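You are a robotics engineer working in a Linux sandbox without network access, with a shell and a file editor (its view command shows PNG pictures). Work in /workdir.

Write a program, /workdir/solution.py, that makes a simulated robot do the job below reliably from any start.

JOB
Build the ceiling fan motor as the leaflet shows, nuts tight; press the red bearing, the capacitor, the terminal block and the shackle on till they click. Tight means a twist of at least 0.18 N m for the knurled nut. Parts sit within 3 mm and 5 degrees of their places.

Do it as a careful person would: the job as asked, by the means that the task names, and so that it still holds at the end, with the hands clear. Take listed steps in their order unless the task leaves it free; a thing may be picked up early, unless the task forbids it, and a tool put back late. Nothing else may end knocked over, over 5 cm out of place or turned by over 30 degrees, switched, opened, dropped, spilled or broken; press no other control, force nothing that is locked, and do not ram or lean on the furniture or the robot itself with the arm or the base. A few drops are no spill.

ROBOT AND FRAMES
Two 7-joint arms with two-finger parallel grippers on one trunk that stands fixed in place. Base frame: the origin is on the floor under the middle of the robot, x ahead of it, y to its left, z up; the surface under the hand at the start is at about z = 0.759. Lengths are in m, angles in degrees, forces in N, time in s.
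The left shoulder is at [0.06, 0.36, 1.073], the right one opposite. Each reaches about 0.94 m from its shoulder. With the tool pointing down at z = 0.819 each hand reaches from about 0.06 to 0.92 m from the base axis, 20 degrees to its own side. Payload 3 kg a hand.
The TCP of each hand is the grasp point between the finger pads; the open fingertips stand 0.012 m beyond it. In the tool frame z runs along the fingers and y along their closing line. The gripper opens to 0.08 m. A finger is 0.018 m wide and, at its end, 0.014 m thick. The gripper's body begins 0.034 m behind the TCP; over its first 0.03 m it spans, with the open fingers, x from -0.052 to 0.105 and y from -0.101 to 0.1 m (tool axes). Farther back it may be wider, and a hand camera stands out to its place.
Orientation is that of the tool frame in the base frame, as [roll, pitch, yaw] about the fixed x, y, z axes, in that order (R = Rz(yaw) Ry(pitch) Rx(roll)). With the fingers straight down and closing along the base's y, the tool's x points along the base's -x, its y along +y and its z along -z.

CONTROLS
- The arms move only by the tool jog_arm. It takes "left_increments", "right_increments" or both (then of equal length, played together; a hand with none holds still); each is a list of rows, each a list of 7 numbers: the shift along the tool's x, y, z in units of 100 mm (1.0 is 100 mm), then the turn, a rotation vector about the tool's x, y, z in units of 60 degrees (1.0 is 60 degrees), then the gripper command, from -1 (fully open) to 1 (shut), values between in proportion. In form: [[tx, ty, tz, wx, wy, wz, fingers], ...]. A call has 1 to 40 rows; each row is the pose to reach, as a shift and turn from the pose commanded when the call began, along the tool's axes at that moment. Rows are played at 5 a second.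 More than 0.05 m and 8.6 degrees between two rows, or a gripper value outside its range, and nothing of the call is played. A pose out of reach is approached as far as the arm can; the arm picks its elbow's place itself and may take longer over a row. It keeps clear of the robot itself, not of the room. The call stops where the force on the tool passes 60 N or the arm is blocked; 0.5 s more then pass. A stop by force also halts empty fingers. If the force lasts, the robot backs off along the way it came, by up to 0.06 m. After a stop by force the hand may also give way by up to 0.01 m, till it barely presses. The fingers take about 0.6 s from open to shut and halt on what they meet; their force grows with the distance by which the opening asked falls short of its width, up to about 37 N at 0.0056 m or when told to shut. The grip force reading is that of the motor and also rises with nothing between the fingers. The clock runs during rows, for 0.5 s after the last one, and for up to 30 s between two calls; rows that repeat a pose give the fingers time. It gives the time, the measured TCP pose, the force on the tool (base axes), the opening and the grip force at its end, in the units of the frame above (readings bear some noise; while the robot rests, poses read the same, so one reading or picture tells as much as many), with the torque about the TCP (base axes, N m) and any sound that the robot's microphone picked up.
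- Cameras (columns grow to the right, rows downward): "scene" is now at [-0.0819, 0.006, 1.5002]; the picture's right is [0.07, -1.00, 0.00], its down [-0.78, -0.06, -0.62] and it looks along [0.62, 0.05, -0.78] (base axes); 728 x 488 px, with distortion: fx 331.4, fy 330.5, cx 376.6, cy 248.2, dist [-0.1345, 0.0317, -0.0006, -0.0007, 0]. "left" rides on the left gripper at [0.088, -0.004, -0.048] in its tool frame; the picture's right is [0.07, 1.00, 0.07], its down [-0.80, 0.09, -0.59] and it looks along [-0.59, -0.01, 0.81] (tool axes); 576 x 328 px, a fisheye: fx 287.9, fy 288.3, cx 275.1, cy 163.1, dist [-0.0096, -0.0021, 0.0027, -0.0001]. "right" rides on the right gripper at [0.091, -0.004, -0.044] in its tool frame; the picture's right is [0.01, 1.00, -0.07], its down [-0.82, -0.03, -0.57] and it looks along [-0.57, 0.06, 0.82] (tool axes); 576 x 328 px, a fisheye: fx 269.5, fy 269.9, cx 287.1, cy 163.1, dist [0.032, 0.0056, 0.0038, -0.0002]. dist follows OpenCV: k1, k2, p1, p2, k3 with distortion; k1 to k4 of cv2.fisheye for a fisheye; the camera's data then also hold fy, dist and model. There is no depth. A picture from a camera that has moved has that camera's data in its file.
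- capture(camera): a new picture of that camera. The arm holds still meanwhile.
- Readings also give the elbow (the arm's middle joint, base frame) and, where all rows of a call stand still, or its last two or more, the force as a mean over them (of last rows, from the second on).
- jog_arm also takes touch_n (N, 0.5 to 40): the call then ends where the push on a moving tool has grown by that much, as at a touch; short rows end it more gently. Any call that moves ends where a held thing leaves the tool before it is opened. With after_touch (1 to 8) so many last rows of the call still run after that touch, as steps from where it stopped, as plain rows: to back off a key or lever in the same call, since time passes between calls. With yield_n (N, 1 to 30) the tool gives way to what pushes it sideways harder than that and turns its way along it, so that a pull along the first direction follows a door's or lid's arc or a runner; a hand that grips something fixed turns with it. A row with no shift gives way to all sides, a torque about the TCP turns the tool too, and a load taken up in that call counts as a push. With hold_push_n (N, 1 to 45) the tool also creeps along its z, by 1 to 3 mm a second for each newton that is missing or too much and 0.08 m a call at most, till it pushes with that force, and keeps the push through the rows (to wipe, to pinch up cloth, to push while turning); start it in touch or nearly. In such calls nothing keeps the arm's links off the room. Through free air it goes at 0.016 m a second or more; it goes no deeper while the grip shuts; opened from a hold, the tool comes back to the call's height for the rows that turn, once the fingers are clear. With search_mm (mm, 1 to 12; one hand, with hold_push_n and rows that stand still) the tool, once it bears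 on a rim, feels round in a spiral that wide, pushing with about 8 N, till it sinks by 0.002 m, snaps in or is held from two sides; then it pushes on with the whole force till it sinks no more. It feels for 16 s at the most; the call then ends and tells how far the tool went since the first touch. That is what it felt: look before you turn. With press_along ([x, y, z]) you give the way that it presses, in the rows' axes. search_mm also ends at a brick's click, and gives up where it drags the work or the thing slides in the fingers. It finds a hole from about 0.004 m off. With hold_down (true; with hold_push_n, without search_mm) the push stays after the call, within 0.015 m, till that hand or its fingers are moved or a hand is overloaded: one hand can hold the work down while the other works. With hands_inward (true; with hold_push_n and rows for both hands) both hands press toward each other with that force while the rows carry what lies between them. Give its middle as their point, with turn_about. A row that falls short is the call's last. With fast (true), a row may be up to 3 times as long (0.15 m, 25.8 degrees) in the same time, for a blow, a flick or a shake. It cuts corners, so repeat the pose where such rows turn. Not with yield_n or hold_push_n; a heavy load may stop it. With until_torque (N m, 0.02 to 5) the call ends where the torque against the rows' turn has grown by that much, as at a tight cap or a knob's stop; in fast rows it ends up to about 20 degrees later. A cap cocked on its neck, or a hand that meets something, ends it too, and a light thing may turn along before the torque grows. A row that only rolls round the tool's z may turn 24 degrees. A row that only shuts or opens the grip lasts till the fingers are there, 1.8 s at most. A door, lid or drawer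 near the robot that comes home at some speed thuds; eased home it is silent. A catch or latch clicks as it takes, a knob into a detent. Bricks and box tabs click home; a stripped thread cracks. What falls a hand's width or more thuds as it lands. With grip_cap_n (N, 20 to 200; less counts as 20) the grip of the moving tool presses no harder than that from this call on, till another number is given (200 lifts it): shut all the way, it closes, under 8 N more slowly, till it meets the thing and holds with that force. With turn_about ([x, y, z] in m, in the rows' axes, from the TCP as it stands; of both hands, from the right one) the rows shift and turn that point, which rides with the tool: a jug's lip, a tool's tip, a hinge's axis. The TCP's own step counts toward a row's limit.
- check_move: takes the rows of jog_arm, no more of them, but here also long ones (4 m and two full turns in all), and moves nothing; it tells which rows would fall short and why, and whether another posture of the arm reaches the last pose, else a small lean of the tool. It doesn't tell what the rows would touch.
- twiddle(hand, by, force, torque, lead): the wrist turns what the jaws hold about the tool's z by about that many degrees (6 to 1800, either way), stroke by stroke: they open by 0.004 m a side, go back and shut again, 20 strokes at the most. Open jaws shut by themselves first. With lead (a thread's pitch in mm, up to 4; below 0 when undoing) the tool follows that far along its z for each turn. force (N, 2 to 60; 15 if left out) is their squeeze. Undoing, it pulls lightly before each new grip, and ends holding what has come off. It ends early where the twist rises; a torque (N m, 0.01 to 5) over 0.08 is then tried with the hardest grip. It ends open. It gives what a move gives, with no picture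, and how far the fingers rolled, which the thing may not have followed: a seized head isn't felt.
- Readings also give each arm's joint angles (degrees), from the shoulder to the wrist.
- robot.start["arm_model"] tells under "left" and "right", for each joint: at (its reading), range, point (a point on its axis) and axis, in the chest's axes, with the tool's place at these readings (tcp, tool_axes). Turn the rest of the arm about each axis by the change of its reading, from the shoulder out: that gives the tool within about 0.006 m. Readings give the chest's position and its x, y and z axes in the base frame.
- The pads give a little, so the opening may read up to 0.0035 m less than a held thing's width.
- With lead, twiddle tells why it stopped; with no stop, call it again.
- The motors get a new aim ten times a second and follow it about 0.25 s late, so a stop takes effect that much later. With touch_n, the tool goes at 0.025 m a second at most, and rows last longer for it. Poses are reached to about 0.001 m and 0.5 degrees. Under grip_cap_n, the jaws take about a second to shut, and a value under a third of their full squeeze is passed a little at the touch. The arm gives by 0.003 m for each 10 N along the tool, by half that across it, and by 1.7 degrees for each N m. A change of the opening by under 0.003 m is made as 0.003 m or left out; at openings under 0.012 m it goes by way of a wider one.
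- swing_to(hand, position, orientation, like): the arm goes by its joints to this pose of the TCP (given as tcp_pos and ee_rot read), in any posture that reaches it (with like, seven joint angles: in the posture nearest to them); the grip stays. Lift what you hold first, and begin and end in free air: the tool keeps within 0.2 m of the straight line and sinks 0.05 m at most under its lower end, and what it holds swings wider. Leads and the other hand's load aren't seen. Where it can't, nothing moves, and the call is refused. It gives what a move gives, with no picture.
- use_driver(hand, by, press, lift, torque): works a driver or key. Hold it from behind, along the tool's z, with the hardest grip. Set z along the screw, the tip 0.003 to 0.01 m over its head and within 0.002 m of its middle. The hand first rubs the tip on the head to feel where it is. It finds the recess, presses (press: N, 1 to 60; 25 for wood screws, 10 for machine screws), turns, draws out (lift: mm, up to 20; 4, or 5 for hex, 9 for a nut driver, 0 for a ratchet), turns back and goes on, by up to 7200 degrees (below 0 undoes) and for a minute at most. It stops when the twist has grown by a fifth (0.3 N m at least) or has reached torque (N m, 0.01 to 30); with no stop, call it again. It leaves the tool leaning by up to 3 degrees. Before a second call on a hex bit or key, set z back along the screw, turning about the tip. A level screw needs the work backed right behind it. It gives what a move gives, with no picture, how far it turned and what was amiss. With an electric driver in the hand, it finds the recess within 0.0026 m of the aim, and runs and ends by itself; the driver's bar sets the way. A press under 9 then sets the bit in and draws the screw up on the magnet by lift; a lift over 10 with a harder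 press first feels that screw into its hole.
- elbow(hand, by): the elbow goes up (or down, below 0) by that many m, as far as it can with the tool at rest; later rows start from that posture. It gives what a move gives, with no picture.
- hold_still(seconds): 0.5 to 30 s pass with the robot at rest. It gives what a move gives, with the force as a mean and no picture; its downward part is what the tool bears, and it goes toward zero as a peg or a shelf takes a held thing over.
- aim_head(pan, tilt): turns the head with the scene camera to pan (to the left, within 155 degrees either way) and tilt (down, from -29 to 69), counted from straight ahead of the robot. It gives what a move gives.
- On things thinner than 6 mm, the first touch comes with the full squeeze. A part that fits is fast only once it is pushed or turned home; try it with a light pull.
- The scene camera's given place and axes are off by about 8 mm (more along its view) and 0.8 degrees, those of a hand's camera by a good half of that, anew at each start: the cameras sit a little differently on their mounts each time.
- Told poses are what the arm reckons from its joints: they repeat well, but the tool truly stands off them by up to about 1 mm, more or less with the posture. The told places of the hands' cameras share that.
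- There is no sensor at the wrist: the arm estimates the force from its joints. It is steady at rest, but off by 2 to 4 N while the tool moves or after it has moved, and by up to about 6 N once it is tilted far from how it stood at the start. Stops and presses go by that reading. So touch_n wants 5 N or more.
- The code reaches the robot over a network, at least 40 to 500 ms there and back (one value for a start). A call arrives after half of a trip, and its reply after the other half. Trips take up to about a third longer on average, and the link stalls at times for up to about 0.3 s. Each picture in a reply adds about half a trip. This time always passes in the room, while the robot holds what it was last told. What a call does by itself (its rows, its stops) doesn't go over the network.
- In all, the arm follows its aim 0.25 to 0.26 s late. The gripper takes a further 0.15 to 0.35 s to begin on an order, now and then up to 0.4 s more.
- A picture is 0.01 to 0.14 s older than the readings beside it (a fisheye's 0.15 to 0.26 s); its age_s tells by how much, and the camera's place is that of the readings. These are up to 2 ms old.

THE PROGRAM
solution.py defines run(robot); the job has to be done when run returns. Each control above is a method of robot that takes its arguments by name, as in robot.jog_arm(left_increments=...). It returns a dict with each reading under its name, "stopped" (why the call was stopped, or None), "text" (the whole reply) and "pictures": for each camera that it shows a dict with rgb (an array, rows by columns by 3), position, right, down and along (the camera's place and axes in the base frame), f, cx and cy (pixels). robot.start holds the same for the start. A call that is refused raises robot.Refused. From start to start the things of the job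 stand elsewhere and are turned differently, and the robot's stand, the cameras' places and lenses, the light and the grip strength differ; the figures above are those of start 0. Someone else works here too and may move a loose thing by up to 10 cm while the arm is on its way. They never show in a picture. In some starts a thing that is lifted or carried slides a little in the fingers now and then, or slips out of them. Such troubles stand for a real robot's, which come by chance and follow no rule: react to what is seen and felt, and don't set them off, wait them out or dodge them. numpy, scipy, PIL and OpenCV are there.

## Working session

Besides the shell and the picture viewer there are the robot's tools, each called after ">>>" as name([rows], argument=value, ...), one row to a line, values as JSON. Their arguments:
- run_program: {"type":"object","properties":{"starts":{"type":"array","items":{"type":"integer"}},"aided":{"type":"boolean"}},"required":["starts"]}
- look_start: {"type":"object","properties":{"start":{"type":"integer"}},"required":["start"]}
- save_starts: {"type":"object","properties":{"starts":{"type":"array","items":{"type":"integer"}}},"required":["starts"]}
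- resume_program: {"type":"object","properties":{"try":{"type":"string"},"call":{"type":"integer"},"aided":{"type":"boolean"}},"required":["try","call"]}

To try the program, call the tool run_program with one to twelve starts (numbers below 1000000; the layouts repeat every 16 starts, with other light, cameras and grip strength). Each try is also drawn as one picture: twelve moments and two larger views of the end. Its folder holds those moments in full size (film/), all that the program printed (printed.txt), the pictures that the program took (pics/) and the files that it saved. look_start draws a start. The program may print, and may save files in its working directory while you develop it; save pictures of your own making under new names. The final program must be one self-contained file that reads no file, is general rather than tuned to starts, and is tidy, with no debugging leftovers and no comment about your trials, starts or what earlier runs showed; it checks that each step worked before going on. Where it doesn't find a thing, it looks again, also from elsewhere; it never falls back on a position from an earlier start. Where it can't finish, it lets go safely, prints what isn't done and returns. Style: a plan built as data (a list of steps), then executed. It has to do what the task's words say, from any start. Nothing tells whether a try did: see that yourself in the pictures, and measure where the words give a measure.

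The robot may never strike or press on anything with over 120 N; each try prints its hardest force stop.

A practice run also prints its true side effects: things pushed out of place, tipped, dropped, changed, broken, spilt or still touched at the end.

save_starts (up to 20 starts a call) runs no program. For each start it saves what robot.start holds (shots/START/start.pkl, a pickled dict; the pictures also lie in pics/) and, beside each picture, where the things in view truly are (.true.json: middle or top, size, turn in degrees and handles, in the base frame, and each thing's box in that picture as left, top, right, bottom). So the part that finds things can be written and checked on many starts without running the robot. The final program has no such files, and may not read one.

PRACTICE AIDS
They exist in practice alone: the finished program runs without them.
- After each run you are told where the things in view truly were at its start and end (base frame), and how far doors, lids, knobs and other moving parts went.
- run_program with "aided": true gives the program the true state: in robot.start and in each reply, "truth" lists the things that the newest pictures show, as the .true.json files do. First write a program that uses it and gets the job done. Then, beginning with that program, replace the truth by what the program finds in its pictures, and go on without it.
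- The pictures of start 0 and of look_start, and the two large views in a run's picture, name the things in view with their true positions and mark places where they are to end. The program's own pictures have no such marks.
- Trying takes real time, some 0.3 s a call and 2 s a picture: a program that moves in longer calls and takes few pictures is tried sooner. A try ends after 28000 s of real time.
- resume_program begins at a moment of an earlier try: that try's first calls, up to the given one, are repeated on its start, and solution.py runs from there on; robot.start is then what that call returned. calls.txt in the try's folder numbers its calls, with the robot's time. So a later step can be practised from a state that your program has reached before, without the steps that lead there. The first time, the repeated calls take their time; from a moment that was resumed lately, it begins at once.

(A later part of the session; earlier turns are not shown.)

```bash
cd /workdir; cat src/a_head.py src/b_model.py src/b_parts.py
```

```text
"""Builds the ceiling fan motor in the order of its leaflet.

Both hand cameras are calibrated on the spot. Every part is then found by fitting a
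small solid model of it to the pictures, taken with a grasp that clears its neighbours,
stood upright if need be, put in its place by sight and touch, and checked there.

Lengths are in metres and angles in degrees. The bench frame has its origin in the
middle of the lower housing's flange, x pointing away from the robot and z up.
"""
import copy
import itertools
from dataclasses import dataclass, field, replace
from functools import cached_property, lru_cache

import cv2
import numpy as np
from scipy.ndimage import grey_dilation, maximum_filter
from scipy.optimize import least_squares
from scipy.spatial import KDTree
from scipy.spatial.transform import Rotation

MM = 1e-3
X, Y, Z = np.eye(3)


class Trouble(Exception):
    """An action did not work; its step may be tried again."""


# ------------------------------------------------------------------------- geometry

def unit(v):
    return v / (np.linalg.norm(v, axis=-1, keepdims=True) + 1e-15)


def turn(axis, degrees):
    """Matrix of a turn about a unit axis."""
    return cv2.Rodrigues(np.asarray(axis, float) * np.radians(degrees))[0]


def turn_vector(rot):
    """Axis times angle of a rotation matrix."""
    return Rotation.from_matrix(rot).as_rotvec(degrees=True)


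def angle_between(a, b):
    return np.degrees(np.arctan2(np.linalg.norm(np.cross(a, b)), np.dot(a, b)))


def turn_onto(a, b):
    """The shortest turn that takes direction a to direction b."""
    return turn(unit(np.cross(a, b + 1e-6 * np.array([1, 2, 3]))), angle_between(a, b))


def wrap(angle, period=360.0):
    return (angle + period / 2) % period - period / 2


def heading(v):
    return np.degrees(np.arctan2(v[1], v[0]))


def spokes(count):
    """Unit vectors spread evenly round the z axis."""
    angles = 2 * np.pi * np.arange(count) / count
    return np.c_[np.cos(angles), np.sin(angles), np.zeros(count)]


class Pose:
    """A rigid transform."""

    def __init__(self, pos=(0, 0, 0), rot=None):
        self.pos = np.array(pos, float)
        self.rot = np.eye(3) if rot is None else np.array(rot, float)

    def __matmul__(self, other):
        return Pose(self.apply(other.pos), self.rot @ other.rot)

    def inverse(self):
        return Pose(-self.pos @ self.rot, np.linalg.inv(self.rot))

    def apply(self, points):
        return np.asarray(points) @ self.rot.T + self.pos

    def local(self, points):
        return (np.asarray(points) - self.pos) @ self.rot

    def shifted(self, by):
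        return Pose(self.pos + by, self.rot)

    def turned(self, rot, about=(0, 0, 0)):
        """Turned in the outer frame's axes, about a point given in its own."""
        return Pose(self.apply(about) - rot @ self.rot @ about, rot @ self.rot)

    def at_height(self, z):
        return self.shifted((z - self.pos[2]) * Z)

    def offset(self, other):
        """The distance and the angle to another pose."""
        cosine = ((self.rot * other.rot).sum() - 1) / 2
        return np.linalg.norm(self.pos - other.pos), np.degrees(np.arccos(min(1.0, max(-1.0, cosine))))

    def near(self, other, distance, angle):
        return bool(np.all(np.less_equal(self.offset(other), (distance, angle))))

    @property
    def axis(self):
        return self.rot[:, 2]

    @property
    def tilt(self):
        return angle_between(self.axis, Z)

    @property
    def yaw(self):
        return heading(self.rot[:, 0])


# ------------------------------------------------------------------------- solids

@dataclass(eq=False)
class Solid:
    """A box, or a cylinder along its own z. Paint is seen but takes up no room."""
    pose: Pose
    half: np.ndarray
    round: bool = False
    bore: float = 0.0
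    colour: str = ""
    paint: bool = False
    sharp: bool = True

    def moved(self, pose):
        return replace(self, pose=pose @ self.pose)

    def edges(self, spacing):
        """Points on the sharp edges, and the edges' directions there."""
        points, tangents = [], []
        if self.round:
            for radius, z in itertools.product({self.half[0], self.bore} - {0}, {-self.half[2], self.half[2]}):
                out = spokes(max(12, int(2 * np.pi * radius / spacing)))
                points.append(out * radius + z * Z)
                tangents.append(np.cross(Z, out))
        else:
            for axis, a, b in itertools.product(range(3), (-1, 1), (-1, 1)):
                count = int(2 * self.half[axis] / spacing) if self.half[axis] > 2 * MM else 0
                along = (2 * np.arange(count) + 1) / max(count, 1) - 1
                points.append(np.roll(np.c_[along, np.full(count, a), np.full(count, b)], axis, 1) * self.half)
                tangents.append(np.tile(np.eye(3)[axis], (count, 1)))
        return self.pose.apply(np.vstack(points)), np.vstack(tangents) @ self.pose.rot.T

    def outline(self, eye, spacing):
        """Points on a cylinder's two side lines as seen from eye, and their direction."""
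        seen = self.pose.local(eye)
        spread = np.arccos(min(1.0, self.half[0] / (np.hypot(*seen[:2]) + 1e-9)))
        angles = np.arctan2(seen[1], seen[0]) + np.array([-spread, spread])
        count = int(2 * self.half[2] / spacing) if spread > 0.8 else 0
        heights = ((2 * np.arange(count) + 1) / max(count, 1) - 1) * self.half[2]
        sides = np.c_[np.cos(angles), np.sin(angles), np.zeros(2)] * self.half[0]
        points = (sides[:, None] + heights[:, None] * Z).reshape(-1, 3)
        return self.pose.apply(points), np.tile(self.pose.axis, (len(points), 1))

    def surface(self, spacing, inset=0.0):
        """Points spread over the outer faces, that far from their edges."""
        def spread(low, high):
            if high - low <= 2 * inset:
                return np.array([(low + high) / 2])
            return np.linspace(low + inset, high - inset, int(np.ceil((high - low - 2 * inset) / spacing)) + 1)

        if self.round:
            radius, _, height = self.half
            rings = [(r, z) for r in spread(self.bore, radius) for z in {-height, height}]
            rings += [(radius, z) for z in spread(-height, height) if height]
            return self.pose.apply(np.vstack([spokes(int(2 * np.pi * r / spacing) + 2) * r + z * Z for r, z in rings]))
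        faces = []
        for axis in range(3):
            ticks = [(-h, h) if k == axis else spread(-h, h) for k, h in enumerate(self.half)]
            faces.append(np.stack(np.meshgrid(*ticks), -1).reshape(-1, 3))
        return self.pose.apply(np.vstack(faces))

    def distance(self, points):
        """How far points are outside the solid; below zero inside it."""
        p = self.pose.local(points)
        if self.round:
            radius = np.hypot(p[..., 0], p[..., 1])
            radial = np.maximum(radius - self.half[0], self.bore - radius if self.bore else -1)
            out = np.stack([radial, np.abs(p[..., 2]) - self.half[2]], -1)
        else:
            out = np.abs(p) - self.half
        return np.linalg.norm(np.maximum(out, 0), axis=-1) + np.minimum(out.max(-1), 0)

    def hides(self, points, eye, margin=-0.15 * MM):
        """Which points the solid, grown by margin, hides from eye."""
        start = self.pose.local(points)
        ray = self.pose.local(eye) - start + 1e-12
        half = self.half + margin
        first = 2 if self.round else 0
        one, other = ((side * half - start)[..., first:] / ray[..., first:] for side in (-1, 1))
        enter, leave = np.maximum(np.minimum(one, other).max(-1), 0), np.minimum(np.maximum(one, other).min(-1), 1)
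        if not self.round:
            return enter < leave
        a, b, c = ((u[..., :2] * v[..., :2]).sum(-1) for u, v in ((ray, ray), (ray, start), (start, start)))
        root = np.sqrt(np.maximum(b * b - a * (c - half[0] ** 2), 0))
        enter, leave = np.maximum(enter, (-b - root) / a), np.minimum(leave, (-b + root) / a)
        widest = np.maximum(*(a * t * t + 2 * b * t + c for t in (enter, leave)))
        return (enter < leave) & (widest > (self.bore - margin) ** 2 * bool(self.bore))


def tube(radius, low, high, colour="", bore=0.0, at=(0, 0), **traits):
    """An upright cylinder, given in millimetres."""
    return Solid(Pose(np.array([*at, (low + high) / 2]) * MM), np.array([radius, radius, (high - low) / 2]) * MM,
                 True, bore * MM, colour, **traits)


def roller(radius, low, high, z, colour="", **traits):
    """A cylinder along x, given in millimetres."""
    solid = tube(radius, low, high, colour, **traits)
    solid.pose = Pose(z * MM * Z, turn(Y, 90)) @ solid.pose
    return solid


def disc(radius, z, colour="", **traits):
    """A round mark on a level face, given in millimetres."""
    return tube(radius, z, z, colour, paint=True, **traits)


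def box(xs, ys, zs, colour="", **traits):
    """A box between bounds given in millimetres."""
    low, high = np.sort([xs, ys, zs], axis=1).T * MM
    return Solid(Pose((low + high) / 2), (high - low) / 2, colour=colour, **traits)


def thinned(points, most):
    """At most that many of the points, evenly drawn."""
    return points[np.unique((np.arange(most) * 0.618034 % 1 * len(points)).astype(int))] if len(points) > most else points


@dataclass(eq=False)
class Shape:
    """What a kind of part looks like. Its origin is under its middle, with z up as it is fitted.

    period: the turn about z after which it looks the same (0 if it is round).
    flips: whether it is the same upside down.
    sides: its other directions that may point up while it lies on the bench.
    least: the lowest match with the pictures that counts as seeing it.
    """
    name: str
    solids: list
    period: float = 0.0
    flips: bool = False
    sides: tuple = ()
    least: float = 0.28

    @cached_property
    def body(self):
        return [s for s in self.solids if not s.paint]

    @cached_property
    def skin(self):
        return np.vstack([s.surface(max(4 * MM, s.half[0] / 10)) for s in self.body])

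    @cached_property
    def fine_skin(self):
        return np.vstack([s.surface(1.5 * MM) for s in self.body])

    @cached_property
    def height(self):
        return self.skin[:, 2].max()

    @cached_property
    def radius(self):
        return np.linalg.norm(self.skin[:, :2], axis=1).max()

    @cached_property
    def middle(self):
        return self.height / 2 * Z

    @cached_property
    def landmark(self):
        """The middle of its main colour."""
        return next(iter(self.patches.values()))[:, 2].mean() * Z

    @cached_property
    def spins(self):
        """Turns about z that leave it looking the same."""
        return [Pose(rot=turn(Z, yaw)) for yaw in np.arange(0, 360, self.period or 10)]

    @cached_property
    def spacing(self):
        return np.clip(self.radius / 14, 1.5 * MM, 4 * MM)

    @cached_property
    def sharp_edges(self):
        """Edge points and directions, without those that lie flush in a face or inside the body."""
        kept = []
        for solid in self.solids:
            if solid.sharp:
                points, tangents = solid.edges(self.spacing)
                across = unit(np.cross(tangents, [0.36, 0.48, 0.8]))
                probes = points + 0.2 * MM * np.tensordot(spokes(16)[:, :2], [across, np.cross(tangents, across)], 1)
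                filled = np.any([s.distance(probes) < 0 for s in self.body], axis=0).mean(0)
                kept.append(np.c_[points, tangents][filled < (0.6 if solid.paint else 0.4)])
        return np.vstack(kept)

    @cached_property
    def patches(self):
        """Surface points by colour."""
        patches = {}
        for k, solid in enumerate(self.solids):
            if solid.colour:
                points = solid.surface(1.5 * self.spacing, inset=1.6 * MM)
                for other in self.body:
                    points = points[other.distance(points) > -0.1 * MM]
                for other in self.solids[k + 1:]:
                    points = points[other.distance(points) > 1 * MM]
                patches[solid.colour] = np.vstack([patches.get(solid.colour, np.empty((0, 3))), points])
        return {colour: thinned(points, 90) for colour, points in patches.items()}

    def lying(self, rot, spot):
        """The pose with that orientation in which it rests on a level face, its landmark over spot."""
        return Pose(spot - np.array([*(rot @ self.landmark)[:2], (self.skin @ rot[2]).min()]), rot)

    def seen_from(self, eye):
        """The edges and the coloured points that are not hidden from eye by the part itself."""
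        outlines = [np.hstack(s.outline(eye, self.spacing)) for s in self.body if s.round and s.sharp]
        groups = [np.vstack([self.sharp_edges, *outlines]), *self.patches.values()]
        points = np.vstack([g[:, :3] for g in groups])
        hidden = np.any([s.hides(points, eye) for s in self.body], axis=0)
        hidden = np.split(hidden, np.cumsum([len(g) for g in groups])[:-1])
        edges, *patches = (g[~h] for g, h in zip(groups, hidden))
        return edges, {c: p for c, p in zip(self.patches, patches) if len(p)}


# ------------------------------------------------------------------------- the parts

STUD_CIRCLE = 92.0
STUDS = [STUD_CIRCLE * np.array([x, y]) / np.sqrt(2) for x, y in ((1, -1), (-1, 1), (1, 1), (-1, -1))]


def bearing(colour):
    seals = [disc(14.35, z, colour, bore=10.3) for z in (0, 10)]
    return Shape(f"{colour} bearing", [tube(17.5, 0, 10, bore=7.4), *seals], flips=True, sides=(X,), least=0.33)


HOUSING = Shape("lower housing", period=90, least=0.2, solids=[
    tube(103, -7, 0, "brown", bore=76.5), tube(80, -28, -7, bore=59, sharp=False), disc(59, -7),
    tube(80, -30, -28, sharp=False), tube(23.75, -28, -19.5, "grey", bore=18.1),
    *(tube(3, 0, 24.5, at=stud) for stud in STUDS)])
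RED_BEARING, BLUE_BEARING = bearing("red"), bearing("blue")
ROTOR = Shape("rotor ring", [tube(76, 0, 16, bore=64.5), disc(76, 16, "grey", bore=64.5, sharp=False)], flips=True)
STATOR = Shape("stator", least=0.16, sides=(turn(Y, 17) @ Z,), solids=[
    tube(63, 17, 30.5), tube(46, 30.5, 34, "copper", bore=34.5), disc(33, 30.5, "grey", bore=12, sharp=False),
    tube(7, 0, 117.5), tube(5.7, 117.5, 119.5)])
SPACER = Shape("brass spacer", [tube(11.5, 0, 11, "yellow", bore=7.5)], flips=True, sides=(X,))
COVER = Shape("upper cover", period=90, solids=[
    tube(103, 0, 5.8, "brown", bore=76), disc(79, 5.8), disc(48, 20, "yellow", bore=47.5, sharp=False),
    *(tube(79 - rise, 5.8, 9 + rise, bore=8.3, sharp=False) for rise in (0, 3, 6, 9)),
    tube(23, 22, 36.5, "brown", bore=8.3), tube(21.3, 18, 38, bore=8.3, sharp=False), disc(8.3, 38),
    *(disc(3.6, 5.8, at=stud) for stud in STUDS)])
WASHER = Shape("washer", [tube(9, 0, 2, "red", bore=3.5)], flips=True, least=0.23)
NUT = Shape("nut", sides=(X, -Z), solids=[
    tube(6.6, 0, 11.3), tube(12.6, 11.3, 23), *(disc(12.6, z, "grey", sharp=False) for z in (11.3, 23)),
    *(disc(3, z, "black") for z in (0, 23))])
COLLAR = Shape("collar", [tube(16, 0, 14, "black", bore=7.5)], flips=True, sides=(X,))
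CARRIER = Shape("carrier", period=360, solids=[
    box((-53.7, 53.7), (-21, 21), (0, 4), "yellow"), tube(13.3, 4, 20.8, "yellow", bore=7.4),
    tube(17, 4, 10.2, "yellow", bore=14.1, at=(35.3, 0)),
    box((-49.8, -47), (-19.5, 19.5), (4, 10)), box((-27.8, -25), (-19.5, 19.5), (4, 10)),
    box((-47, -27.8), (-19.5, -16.5), (4, 10)), box((-47, -27.8), (16.5, 19.5), (4, 10))])
BLOCK = Shape("terminal block", period=180, sides=(X, Y, -Z), solids=[
    box((-8.8, 8.8), (-15.7, 15.7), (0, 17.7), "green"),
    *(disc(2.8, 17.7, "brass", at=(x, y), sharp=False) for x in (-4.5, 4.5) for y in (-10, 0, 10))])
CAPACITOR = Shape("capacitor", least=0.23, sides=(X, -Z), solids=[
    tube(13.5, 0, 46.3, "white"), *(tube(13.5, z, z + 3.2, "blue", paint=True) for z in (13, 35.2)),
    disc(11.6, 46.3, "black")])
SHACKLE = Shape("shackle", period=180, sides=(Y, X, -Z), solids=[
    tube(12, 0, 20), box((-14.5, 14.5), (-12.5, 12.5), (20, 22.5)),
    box((-14.5, -12.5), (-12.5, 12.5), (22.5, 54)), box((12.5, 14.5), (-12.5, 12.5), (22.5, 54)),
    roller(8, -8, 8, 42, "black"), roller(12, -12, -8, 42, "black"), roller(12, 8, 12, 42, "black")])

# What some parts lie on at first, below their origins and in the bench's axes.
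PROPS = {WASHER: Shape("stick", [box((-17, 17), (-2.5, 2.5), (-8, -0.5))]),
         CARRIER: Shape("sticks", [box((-25, 25), (22 * side, 32 * side), (-8, -0.5)) for side in (-1, 1)]),
         STATOR: Shape("stator stand", [tube(26, 0, 17, bore=9)])}


def finger_solids(gap):
    """Both fingers at an opening, in the tool frame."""
    inner = gap / 2 / MM
    links = (((-9, 9), (0, 14), (-6, 12)), ((-10, 10), (7, 20), (-15, -6)), ((-11, 11), (9, 26), (-34, -15)))
    return [box(xs, side * (inner + np.array(ys)), zs) for side in (-1, 1) for xs, ys, zs in links]
```

```bash
cd /workdir; cat src/c_picture.py src/d_vision.py src/d_wide.py
```

```text
# ------------------------------------------------------------------------- pictures

# Hue and its half-width, then the rise and fall of saturation and of relative brightness.
ANY = (-2, -1, 98, 99)
COLOURS = {
    "red": (0, 26, (0.25, 0.4, 2, 3), ANY),
    "brown": (8, 28, (0.2, 0.35, 2, 3), ANY),
    "copper": (25, 24, (0.55, 0.7, 2, 3), ANY),
    "yellow": (45, 32, (0.48, 0.62, 2, 3), ANY),
    "brass": (35, 60, (0.12, 0.25, 2, 3), ANY),
    "green": (135, 80, (0.15, 0.3, 2, 3), ANY),
    "blue": (222, 50, (0.15, 0.3, 2, 3), ANY),
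    "white": (0, 999, (-2, -1, 0.16, 0.3), (0.7, 1.1, 98, 99)),
    "grey": (0, 999, (-2, -1, 0.12, 0.25), (0.45, 0.85, 98, 99)),
    "black": (0, 999, (-2, -1, 0.35, 0.6), (-2, -1, 0.5, 0.8)),
}


def packed(shares):
    """An image of values from 0 to 1, in a byte each."""
    return np.uint8(np.clip(shares, 0, 1) * 255 + 0.5)


def sample(image, pixels):
    """The values of a plain or packed image at pixels of any array shape; zero outside it."""
    flat = np.asarray(pixels, np.float32).reshape(-1, 2)
    padded = np.resize(flat, (len(flat) // 256 + 1, 256, 2))
    values = cv2.remap(image, padded, None, cv2.INTER_LINEAR).reshape(-1, *image.shape[2:])
    values = values[:len(flat)].reshape(*np.shape(pixels)[:-1], *image.shape[2:])
    return values / np.float32(255) if image.dtype == np.uint8 else values


class Picture:
    """A hand camera's picture, with the camera's and the tool's pose."""

    def __init__(self, data, mount_error, tool, gap):
        self.rgb = np.ascontiguousarray(data["rgb"], dtype=np.uint8)
        axes = np.column_stack([data["right"], data["down"], data["along"]])
        self.told = Pose(data["position"], Rotation.from_matrix(axes).as_matrix())
        self.pose = self.told @ mount_error
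        self.focal = np.array([data["f"], data.get("fy", data["f"])])
        self.centre = np.array([data["cx"], data["cy"]])
        self.dist = np.asarray(data["dist"], float)
        self.tool = tool
        self._likeness = {}
        self.fingers = [s.moved(tool) for s in finger_solids(gap)]
        face = grid([9.5 * MM], np.outer((-1, 1), gap / 2 + np.array([14, 16]) * MM).ravel(), np.array([-14, -12]) * MM)
        face = self.project(tool.apply(face.reshape(-1, 3)))
        self.finger_tint = unit(np.median(sample(self.rgb, face), axis=0) + 0.004)
        self.white = self.finger_tint

    def in_frame(self, frame):
        """The same picture, with another frame in place of the base frame."""
        twin, back = copy.copy(self), frame.inverse()
        twin.pose, twin.fingers = back @ self.pose, [finger.moved(back) for finger in self.fingers]
        return twin

    def _stretch(self, angle):
        a, k = angle * angle, self.dist
        return 1 + a * (k[0] + a * (k[1] + a * (k[2] + a * k[3])))

    def project(self, points):
        """Pixels of base-frame points, by the fisheye model."""
        c = self.pose.local(points)
        radius = np.hypot(c[..., 0], c[..., 1]) + 1e-12
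        angle = np.minimum(np.arctan2(radius, c[..., 2]), 1.6)
        return c[..., :2] * (angle * self._stretch(angle) / radius)[..., None] * self.focal + self.centre

    def bearings(self, pixels):
        """Unit directions of pixels, in the camera's axes."""
        flat = (np.asarray(pixels, float) - self.centre) / self.focal
        radius = angle = np.linalg.norm(flat, axis=-1, keepdims=True) + 1e-12
        for _ in range(10):
            angle = radius / self._stretch(np.minimum(angle, 1.4))
        return np.concatenate([flat / radius * np.sin(angle), np.cos(angle)], -1)

    def shows(self, pixels):
        """Which pixels lie inside the picture."""
        return sample(self.inside, pixels) > 0.99

    def overlooks(self, points):
        """Which points are near enough, and seen steeply enough, to make out a small thing there."""
        rays = self.pose.pos - points
        lengths = np.linalg.norm(rays, axis=-1)
        return (lengths < 0.45) & (rays[..., 2] > 0.5 * lengths)

    def sees(self, points, blockers=()):
        """Which points lie inside the picture, hidden neither by a finger nor by a blocker."""
        seen = self.shows(self.project(points))
        for solid in self.fingers:
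            seen &= ~solid.hides(points, self.pose.pos, 1 * MM)
        for solid in blockers:
            seen &= ~solid.hides(points, self.pose.pos, -0.8 * MM)
        return seen

    def edge_pixels(self, points, tangents):
        """Pixels of edge points, and the edges' unit normals in the picture."""
        pixels = self.project(points)
        along = unit(self.project(points + 0.1 * MM * tangents) - pixels)
        return pixels, along[..., ::-1] * (1, -1)

    @cached_property
    def inside(self):
        rows, columns = np.indices(self.rgb.shape[:2])
        off_axis = np.hypot(columns - self.centre[0], rows - self.centre[1]) / self.focal[0]
        return packed(np.pad(off_axis[3:-3, 3:-3] < 1.05, 3))

    @cached_property
    def slopes(self):
        """Products of the colour gradients (xx, yy, xy), in units of the picture's grain."""
        smooth = cv2.GaussianBlur(np.log(self.rgb.astype(np.float32) + 25), (0, 0), 0.7)
        gx, gy = cv2.Scharr(smooth, -1, 1, 0, scale=1 / 32), cv2.Scharr(smooth, -1, 0, 1, scale=1 / 32)
        slopes = np.dstack([(gx * gx).sum(2), (gy * gy).sum(2), (gx * gy).sum(2)])
        return slopes / np.float32(5 * np.median(slopes[::3, ::3, 0] + slopes[::3, ::3, 1]) + 1e-3)

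    @cached_property
    def grain(self):
        """Edge direction as a doubled-angle vector whose length nears 1 on a clear edge."""
        xx, yy, xy = cv2.split(self.slopes)
        return cv2.GaussianBlur(np.dstack([xx - yy, 2 * xy]) / (xx + yy + 1)[..., None], (0, 0), 0.7)

    @cached_property
    def corners(self):
        """How much edge there is round each pixel that does not run one way."""
        amount, x, y = cv2.split(cv2.GaussianBlur(np.dstack([np.linalg.norm(self.grain, axis=2), self.grain]), (0, 0), 9))
        return packed(amount - np.hypot(x, y))

    def tones(self):
        """Hue, saturation, and brightness against the picture's mean."""
        balanced = cv2.GaussianBlur(self.rgb / np.float32(self.white), (0, 0), 0.7)
        hue, saturation, value = cv2.split(cv2.cvtColor(balanced, cv2.COLOR_RGB2HSV))
        return hue, saturation, value / np.float32(value.mean())

    def likeness(self, colour, pixels):
        """How well pixels match a named colour, from 0 to 1."""
        if colour not in self._likeness:
            hue, saturation, value = self.tones()
            middle, width, saturations, values = COLOURS[colour]
            match = np.clip(2 - 2 * np.abs(wrap(hue - middle)) / width, 0, 1)
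            match = match * np.interp(saturation, saturations, (0, 1, 1, 0)) * np.interp(value, values, (0, 1, 1, 0))
            self._likeness[colour] = packed(match)
        return sample(self._likeness[colour], pixels)


def find_mount_error(pictures):
    """The pose of a camera relative to its told pose, from features seen in several pictures."""
    sift, matcher = cv2.SIFT_create(900, contrastThreshold=0.015), cv2.BFMatcher()
    features = []
    for picture in pictures:
        points, codes = sift.detectAndCompute(cv2.cvtColor(picture.rgb, cv2.COLOR_RGB2GRAY), None)
        features.append((picture.bearings(np.array([p.pt for p in points]) - 0.25), codes))
    index, bearings = [], []
    for i, j in itertools.combinations(range(len(pictures)), 2):
        for best, second in matcher.knnMatch(features[i][1], features[j][1], k=2):
            a, b = features[i][0][best.queryIdx], features[j][0][best.trainIdx]
            rides_along = np.linalg.norm(a - b) < 0.01
            if best.distance < 0.75 * second.distance and not rides_along:
                index.append((i, j))
                bearings.append((a, b))
    index, bearings = np.array(index), np.array(bearings)
    rots = np.array([p.told.rot for p in pictures])[index]
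    places = np.array([p.told.pos for p in pictures])[index]

    def as_pose(x):
        return Pose(x[:3], cv2.Rodrigues(x[3:])[0])

    def misses(x):
        """How far the two rays of each match pass each other, in about pixels."""
        error = as_pose(x)
        rays = np.einsum("nkij,nkj->nki", rots, bearings @ error.rot.T)
        base = np.diff(places + rots @ error.pos, axis=1)
        scale = np.sqrt((np.cross(rays, base) ** 2).sum((1, 2)))
        return (np.cross(rays[:, 0], rays[:, 1]) * base[:, 0]).sum(1) / scale * pictures[0].focal[0]

    x = np.zeros(6)
    for limit, softness in ((20, 3), (4, 0.7), (1.2, 0.3)):
        good = np.abs(misses(x)) < limit
        x = least_squares(lambda v: misses(v)[good], x, loss="cauchy", f_scale=softness, x_scale=0.01).x
    log("calibration", good.sum(), len(good), np.median(np.abs(misses(x)[good])), x[:3], np.degrees(x[3:]) * MM)  # DEV
    if good.sum() < 100 or np.linalg.norm(x[:3]) > 25 * MM:
        raise Trouble("too few features to calibrate the camera")
    return as_pose(x)


# ------------------------------------------------------------------------- finding parts

FREE, LEVEL, SLIDE, SHIFT = (0, 1, 2, 3, 4, 5), (0, 1, 2, 5), (0, 1, 5), (0, 1, 2)  # of 3 shifts and 3 turns
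COARSE, FINE = (5, 4, 3, 2, 2, 1.5), (2, 1.5, 1.5)  # how far edges are sought in each round, in pixels


def grid(*ticks):
    return np.stack(np.meshgrid(*ticks, indexing="ij"), -1)


def lattice(*ticks):
    """All combinations of some ticks, one in each row."""
    return grid(*ticks).reshape(-1, len(ticks))


def edge_match(picture, pixels, normals):
    """How clearly the picture has an edge with that normal at each pixel, up to 1."""
    grain = sample(picture.grain, pixels)
    nx, ny = normals[..., 0], normals[..., 1]
    return grain[..., 0] * (nx * nx - ny * ny) + grain[..., 1] * 2 * nx * ny


def match(shape, pose, pictures, shifts=np.zeros((1, 3)), blockers=()):
    """How well the pictures show the shape at a pose, up to 1, for each of some small shifts."""
    total, weight = np.zeros(len(shifts)), 0.0
    middle = pose.apply(shape.middle)
    for picture in pictures:
        edges, patches = shape.seen_from(pose.local(picture.pose.pos))
        groups = [thinned(edges, max(140, len(edges) // 3)), *(thinned(p, 24) for p in patches.values())]
        seen = picture.sees(pose.apply(np.vstack([g[:, :3] for g in groups])), blockers)
        seen = np.split(seen, np.cumsum([len(g) for g in groups])[:-1])
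        share = seen[0].mean()
        if share < 0.2:
            continue
        edges, *points = (g[s] for g, s in zip(groups, seen))
        slide = (picture.project(middle + shifts) - picture.project(middle))[:, None]
        pixels, normals = picture.edge_pixels(pose.apply(edges[:, :3]), edges[:, 3:] @ pose.rot.T)
        outline = edge_match(picture, pixels + slide, normals).mean(1)
        tints = [picture.likeness(colour, picture.project(pose.apply(p)) + slide).mean(1)
                 for colour, p in zip(patches, points) if len(p)]
        total += share * np.maximum(outline, 0) * (0.2 + 0.8 * np.mean(np.sqrt(tints), axis=0) ** 2 if tints else 0.5)
        weight += share
    return total / max(weight, 0.4 + 0.25 * len(pictures))


def ranked_matches(shape, poses, pictures, shifts, blockers=()):
    """Each pose at its best shift, with its score before it; the best first."""
    scores = [match(shape, pose, pictures, shifts, blockers) for pose in poses]
    finds = [(s.max(), pose.shifted(shifts[s.argmax()])) for s, pose in zip(scores, poses)]
    return sorted(finds, key=lambda find: -find[0])


def best_match(shape, poses, pictures, shifts=np.zeros((1, 3)), blockers=()):
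    return ranked_matches(shape, poses, pictures, shifts, blockers)[0]


def find_edges(picture, pixels, normals, reach):
    """How far along each normal the nearest clear edge lies, in pixels, and how much it counts."""
    steps = np.arange(-np.ceil(2 * reach) - 1, np.ceil(2 * reach) + 2) / 2
    slopes = sample(picture.slopes, pixels[:, None] + normals[:, None] * steps[:, None])
    nx, ny = normals[:, :1], normals[:, 1:]
    power = np.maximum(slopes[..., 0] * nx * nx + slopes[..., 1] * ny * ny + 2 * slopes[..., 2] * nx * ny, 0)
    clarity = (power / (slopes[..., 0] + slopes[..., 1] + 1))[:, 1:-1] ** 2
    before, here, after = (np.sqrt(power[:, k:len(steps) - 2 + k]) for k in range(3))
    peaks = (here >= before) & (here > after)
    best = np.arange(len(pixels)), np.argmax(peaks * clarity * here ** 0.3 * np.exp(-(steps[1:-1] / reach) ** 2), 1)
    between = (before - after)[best] / np.minimum((before - 2 * here + after)[best], -1e-6) / 4
    return steps[1:-1][best[1]] + np.clip(between, -0.25, 0.25), (peaks * clarity)[best]


def fit(shape, pose, pictures, freedom=FREE, reaches=COARSE, blockers=()):
    """The pose nearby at which the shape's edges lie best on those in the pictures."""
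    freedom = list(freedom)
    for reach in reaches:
        middle, rows, misses, weights = pose.apply(shape.middle), [], [], []
        for picture in pictures:
            edges = shape.seen_from(pose.local(picture.pose.pos))[0]
            edges = edges[picture.sees(pose.apply(edges[:, :3]), blockers)]
            if len(edges) < 8:
                continue
            points = pose.apply(edges[:, :3])
            pixels, normals = picture.edge_pixels(points, edges[:, 3:] @ pose.rot.T)
            miss, weight = find_edges(picture, pixels, normals, reach)
            moved = picture.project(points[:, None] + MM * np.eye(3)) - pixels[:, None]
            pull = (moved * normals[:, None]).sum(2)
            rows.append(np.c_[pull, np.cross(points - middle, pull) / shape.radius])
            misses.append(miss)
            weights.append(weight)
        if not rows:
            break
        rows, misses, weights = np.vstack(rows)[:, freedom], np.concatenate(misses), np.concatenate(weights)
        step = np.zeros(6)
        for _ in range(4):
            weighted = rows.T * weights / (1 + ((misses - rows @ step[freedom]) / (0.35 * reach)) ** 2)
            step[freedom] = np.linalg.solve(weighted @ rows + 0.3 * np.eye(len(freedom)), weighted @ misses)
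        rot = cv2.Rodrigues(step[3:] * MM / shape.radius)[0] @ pose.rot
        pose = Pose(middle + step[:3] * MM - rot @ shape.middle, rot)
    return pose


def likely_spots(shape, pictures, cells, count, allowed=True):
    """The cells of a level grid whose colours and corners most suggest that the shape lies there."""
    pitch = np.linalg.norm((cells[0, 1] - cells[0, 0])[:2])
    best = np.zeros(cells.shape[:2], np.float32)
    overlooked = np.array([picture.overlooks(cells) for picture in pictures])
    for up in (Z, *shape.sides):
        pose = shape.lying(turn_onto(up, Z), np.zeros(3))
        scores, corners = [], []
        for colour, points in shape.seen_from(pose.local(Z))[1].items():
            points = pose.apply(points)
            views = [(picture, picture.project(cells + points[:, 2].mean() * Z)) for picture in pictures]
            shown = np.array([picture.shows(pixels) for picture, pixels in views]) & overlooked
            shares = shown / np.maximum(shown.sum(0), 1.5)
            likeness = (shares * [picture.likeness(colour, pixels) for picture, pixels in views]).sum(0)
            corners.append((shares * [sample(picture.corners, pixels) for picture, pixels in views]).sum(0))
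            radii = np.linalg.norm(points[:, :2], axis=1) / pitch
            inside, around = (cv2.filter2D(likeness, -1, rings(r)) for r in (radii, radii.max() + np.arange(3, 7)))
            scores.append(np.maximum(inside - 0.8 * around, 0) + 0.002)
        if scores:
            compact = np.interp(corners[0], (0.12, 0.3), (0, 1)) if shape.radius < 30 * MM else 1
            best = np.maximum(best, np.exp(np.log(scores).mean(0)) * compact)
    best *= allowed
    peaks = (best == maximum_filter(best, int(1.5 * shape.radius / pitch))) & (best > 0.02)
    return cells[peaks][np.argsort(-best[peaks])[:count]]


def rings(radii):
    """A filter kernel that averages over circles of those radii."""
    size = int(radii.max()) + 1
    points = np.multiply.outer(radii, spokes(8 * size)).reshape(-1, 3)
    kernel = np.histogram2d(points[:, 0], points[:, 1], np.arange(-size - 0.5, size + 1))[0]
    return kernel / kernel.sum()


def closest_views(pictures, point, count=3):
    showing = [picture for picture in pictures if picture.overlooks(point) and picture.sees(point[None])[0]]
    return sorted(showing, key=lambda picture: np.linalg.norm(picture.pose.pos - point))[:count]


def steady(shape, pose, pictures, floors=(), blockers=()):
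    """Fits a pose, keeping it level, and on one of the floors, where it nearly is so."""
    pose = fit(shape, pose, pictures, blockers=blockers)
    ups = [Z, -Z, *((X, -X, Y, -Y) if shape.period else [unit(pose.rot[2] * (1, 1, 0))])]
    up = max((pose.rot @ up for up in ups), key=lambda v: v[2])
    if angle_between(up, Z) > np.degrees(1.5 * MM / shape.radius):
        return pose
    pose = pose.turned(turn_onto(up, Z), about=shape.middle)
    pose = fit(shape, pose, pictures, LEVEL, FINE, blockers)
    for floor in floors:
        drop = pose.apply(shape.skin)[:, 2].min() - floor
        if abs(drop) < 1.2 * MM:
            return fit(shape, pose.shifted(-drop * Z), pictures, SLIDE, FINE, blockers)
    return pose


def recognise(shape, spot, pictures, floors, blockers=()):
    """The score and pose of the likeliest way that the shape lies near a spot."""
    pictures = closest_views(pictures, spot)

    def best(poses, shifts, count):
        return [pose for _, pose in ranked_matches(shape, poses, pictures, shifts)[:count]]

    poses = []
    for up in (Z, *shape.sides):
        span = shape.period if abs(up[2]) == 1 else 180 if shape.flips else 360
        for yaw in np.arange(0, max(span, 1), min(15, np.degrees(5 * MM / shape.radius))):
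            poses.append(shape.lying(turn(Z, yaw) @ turn_onto(up, Z), spot))
    wide, near = np.arange(-10, 11, 2) * MM, np.arange(-4.5, 5, 1.5) * MM
    poses = best(poses, lattice(wide, wide, np.array(floors) - spot[2]), 3)
    leaning = [pose.turned(turn(axis, min(22, np.degrees(8 * MM / shape.radius))), about=shape.middle)
               for pose in poses[:2] for axis in spokes(8)]
    poses += best(leaning, lattice(near, near, 2 * near[2:5]), 2)
    return best_match(shape, [steady(shape, pose, pictures, floors) for pose in poses], pictures, blockers=blockers)


def reconsider(shape, pose, pictures, floors, blockers=()):
    """The score and pose of a part that is known roughly, with all other ways it could lie there tried again."""
    spot = np.array([*pose.apply(shape.landmark)[:2], pose.apply(shape.skin)[:, 2].min()])
    pose = steady(shape, pose, pictures, floors, blockers)
    return max((match(shape, pose, pictures, blockers=blockers)[0], pose),
               recognise(shape, spot, pictures, floors, blockers), key=lambda f: f[0])
```

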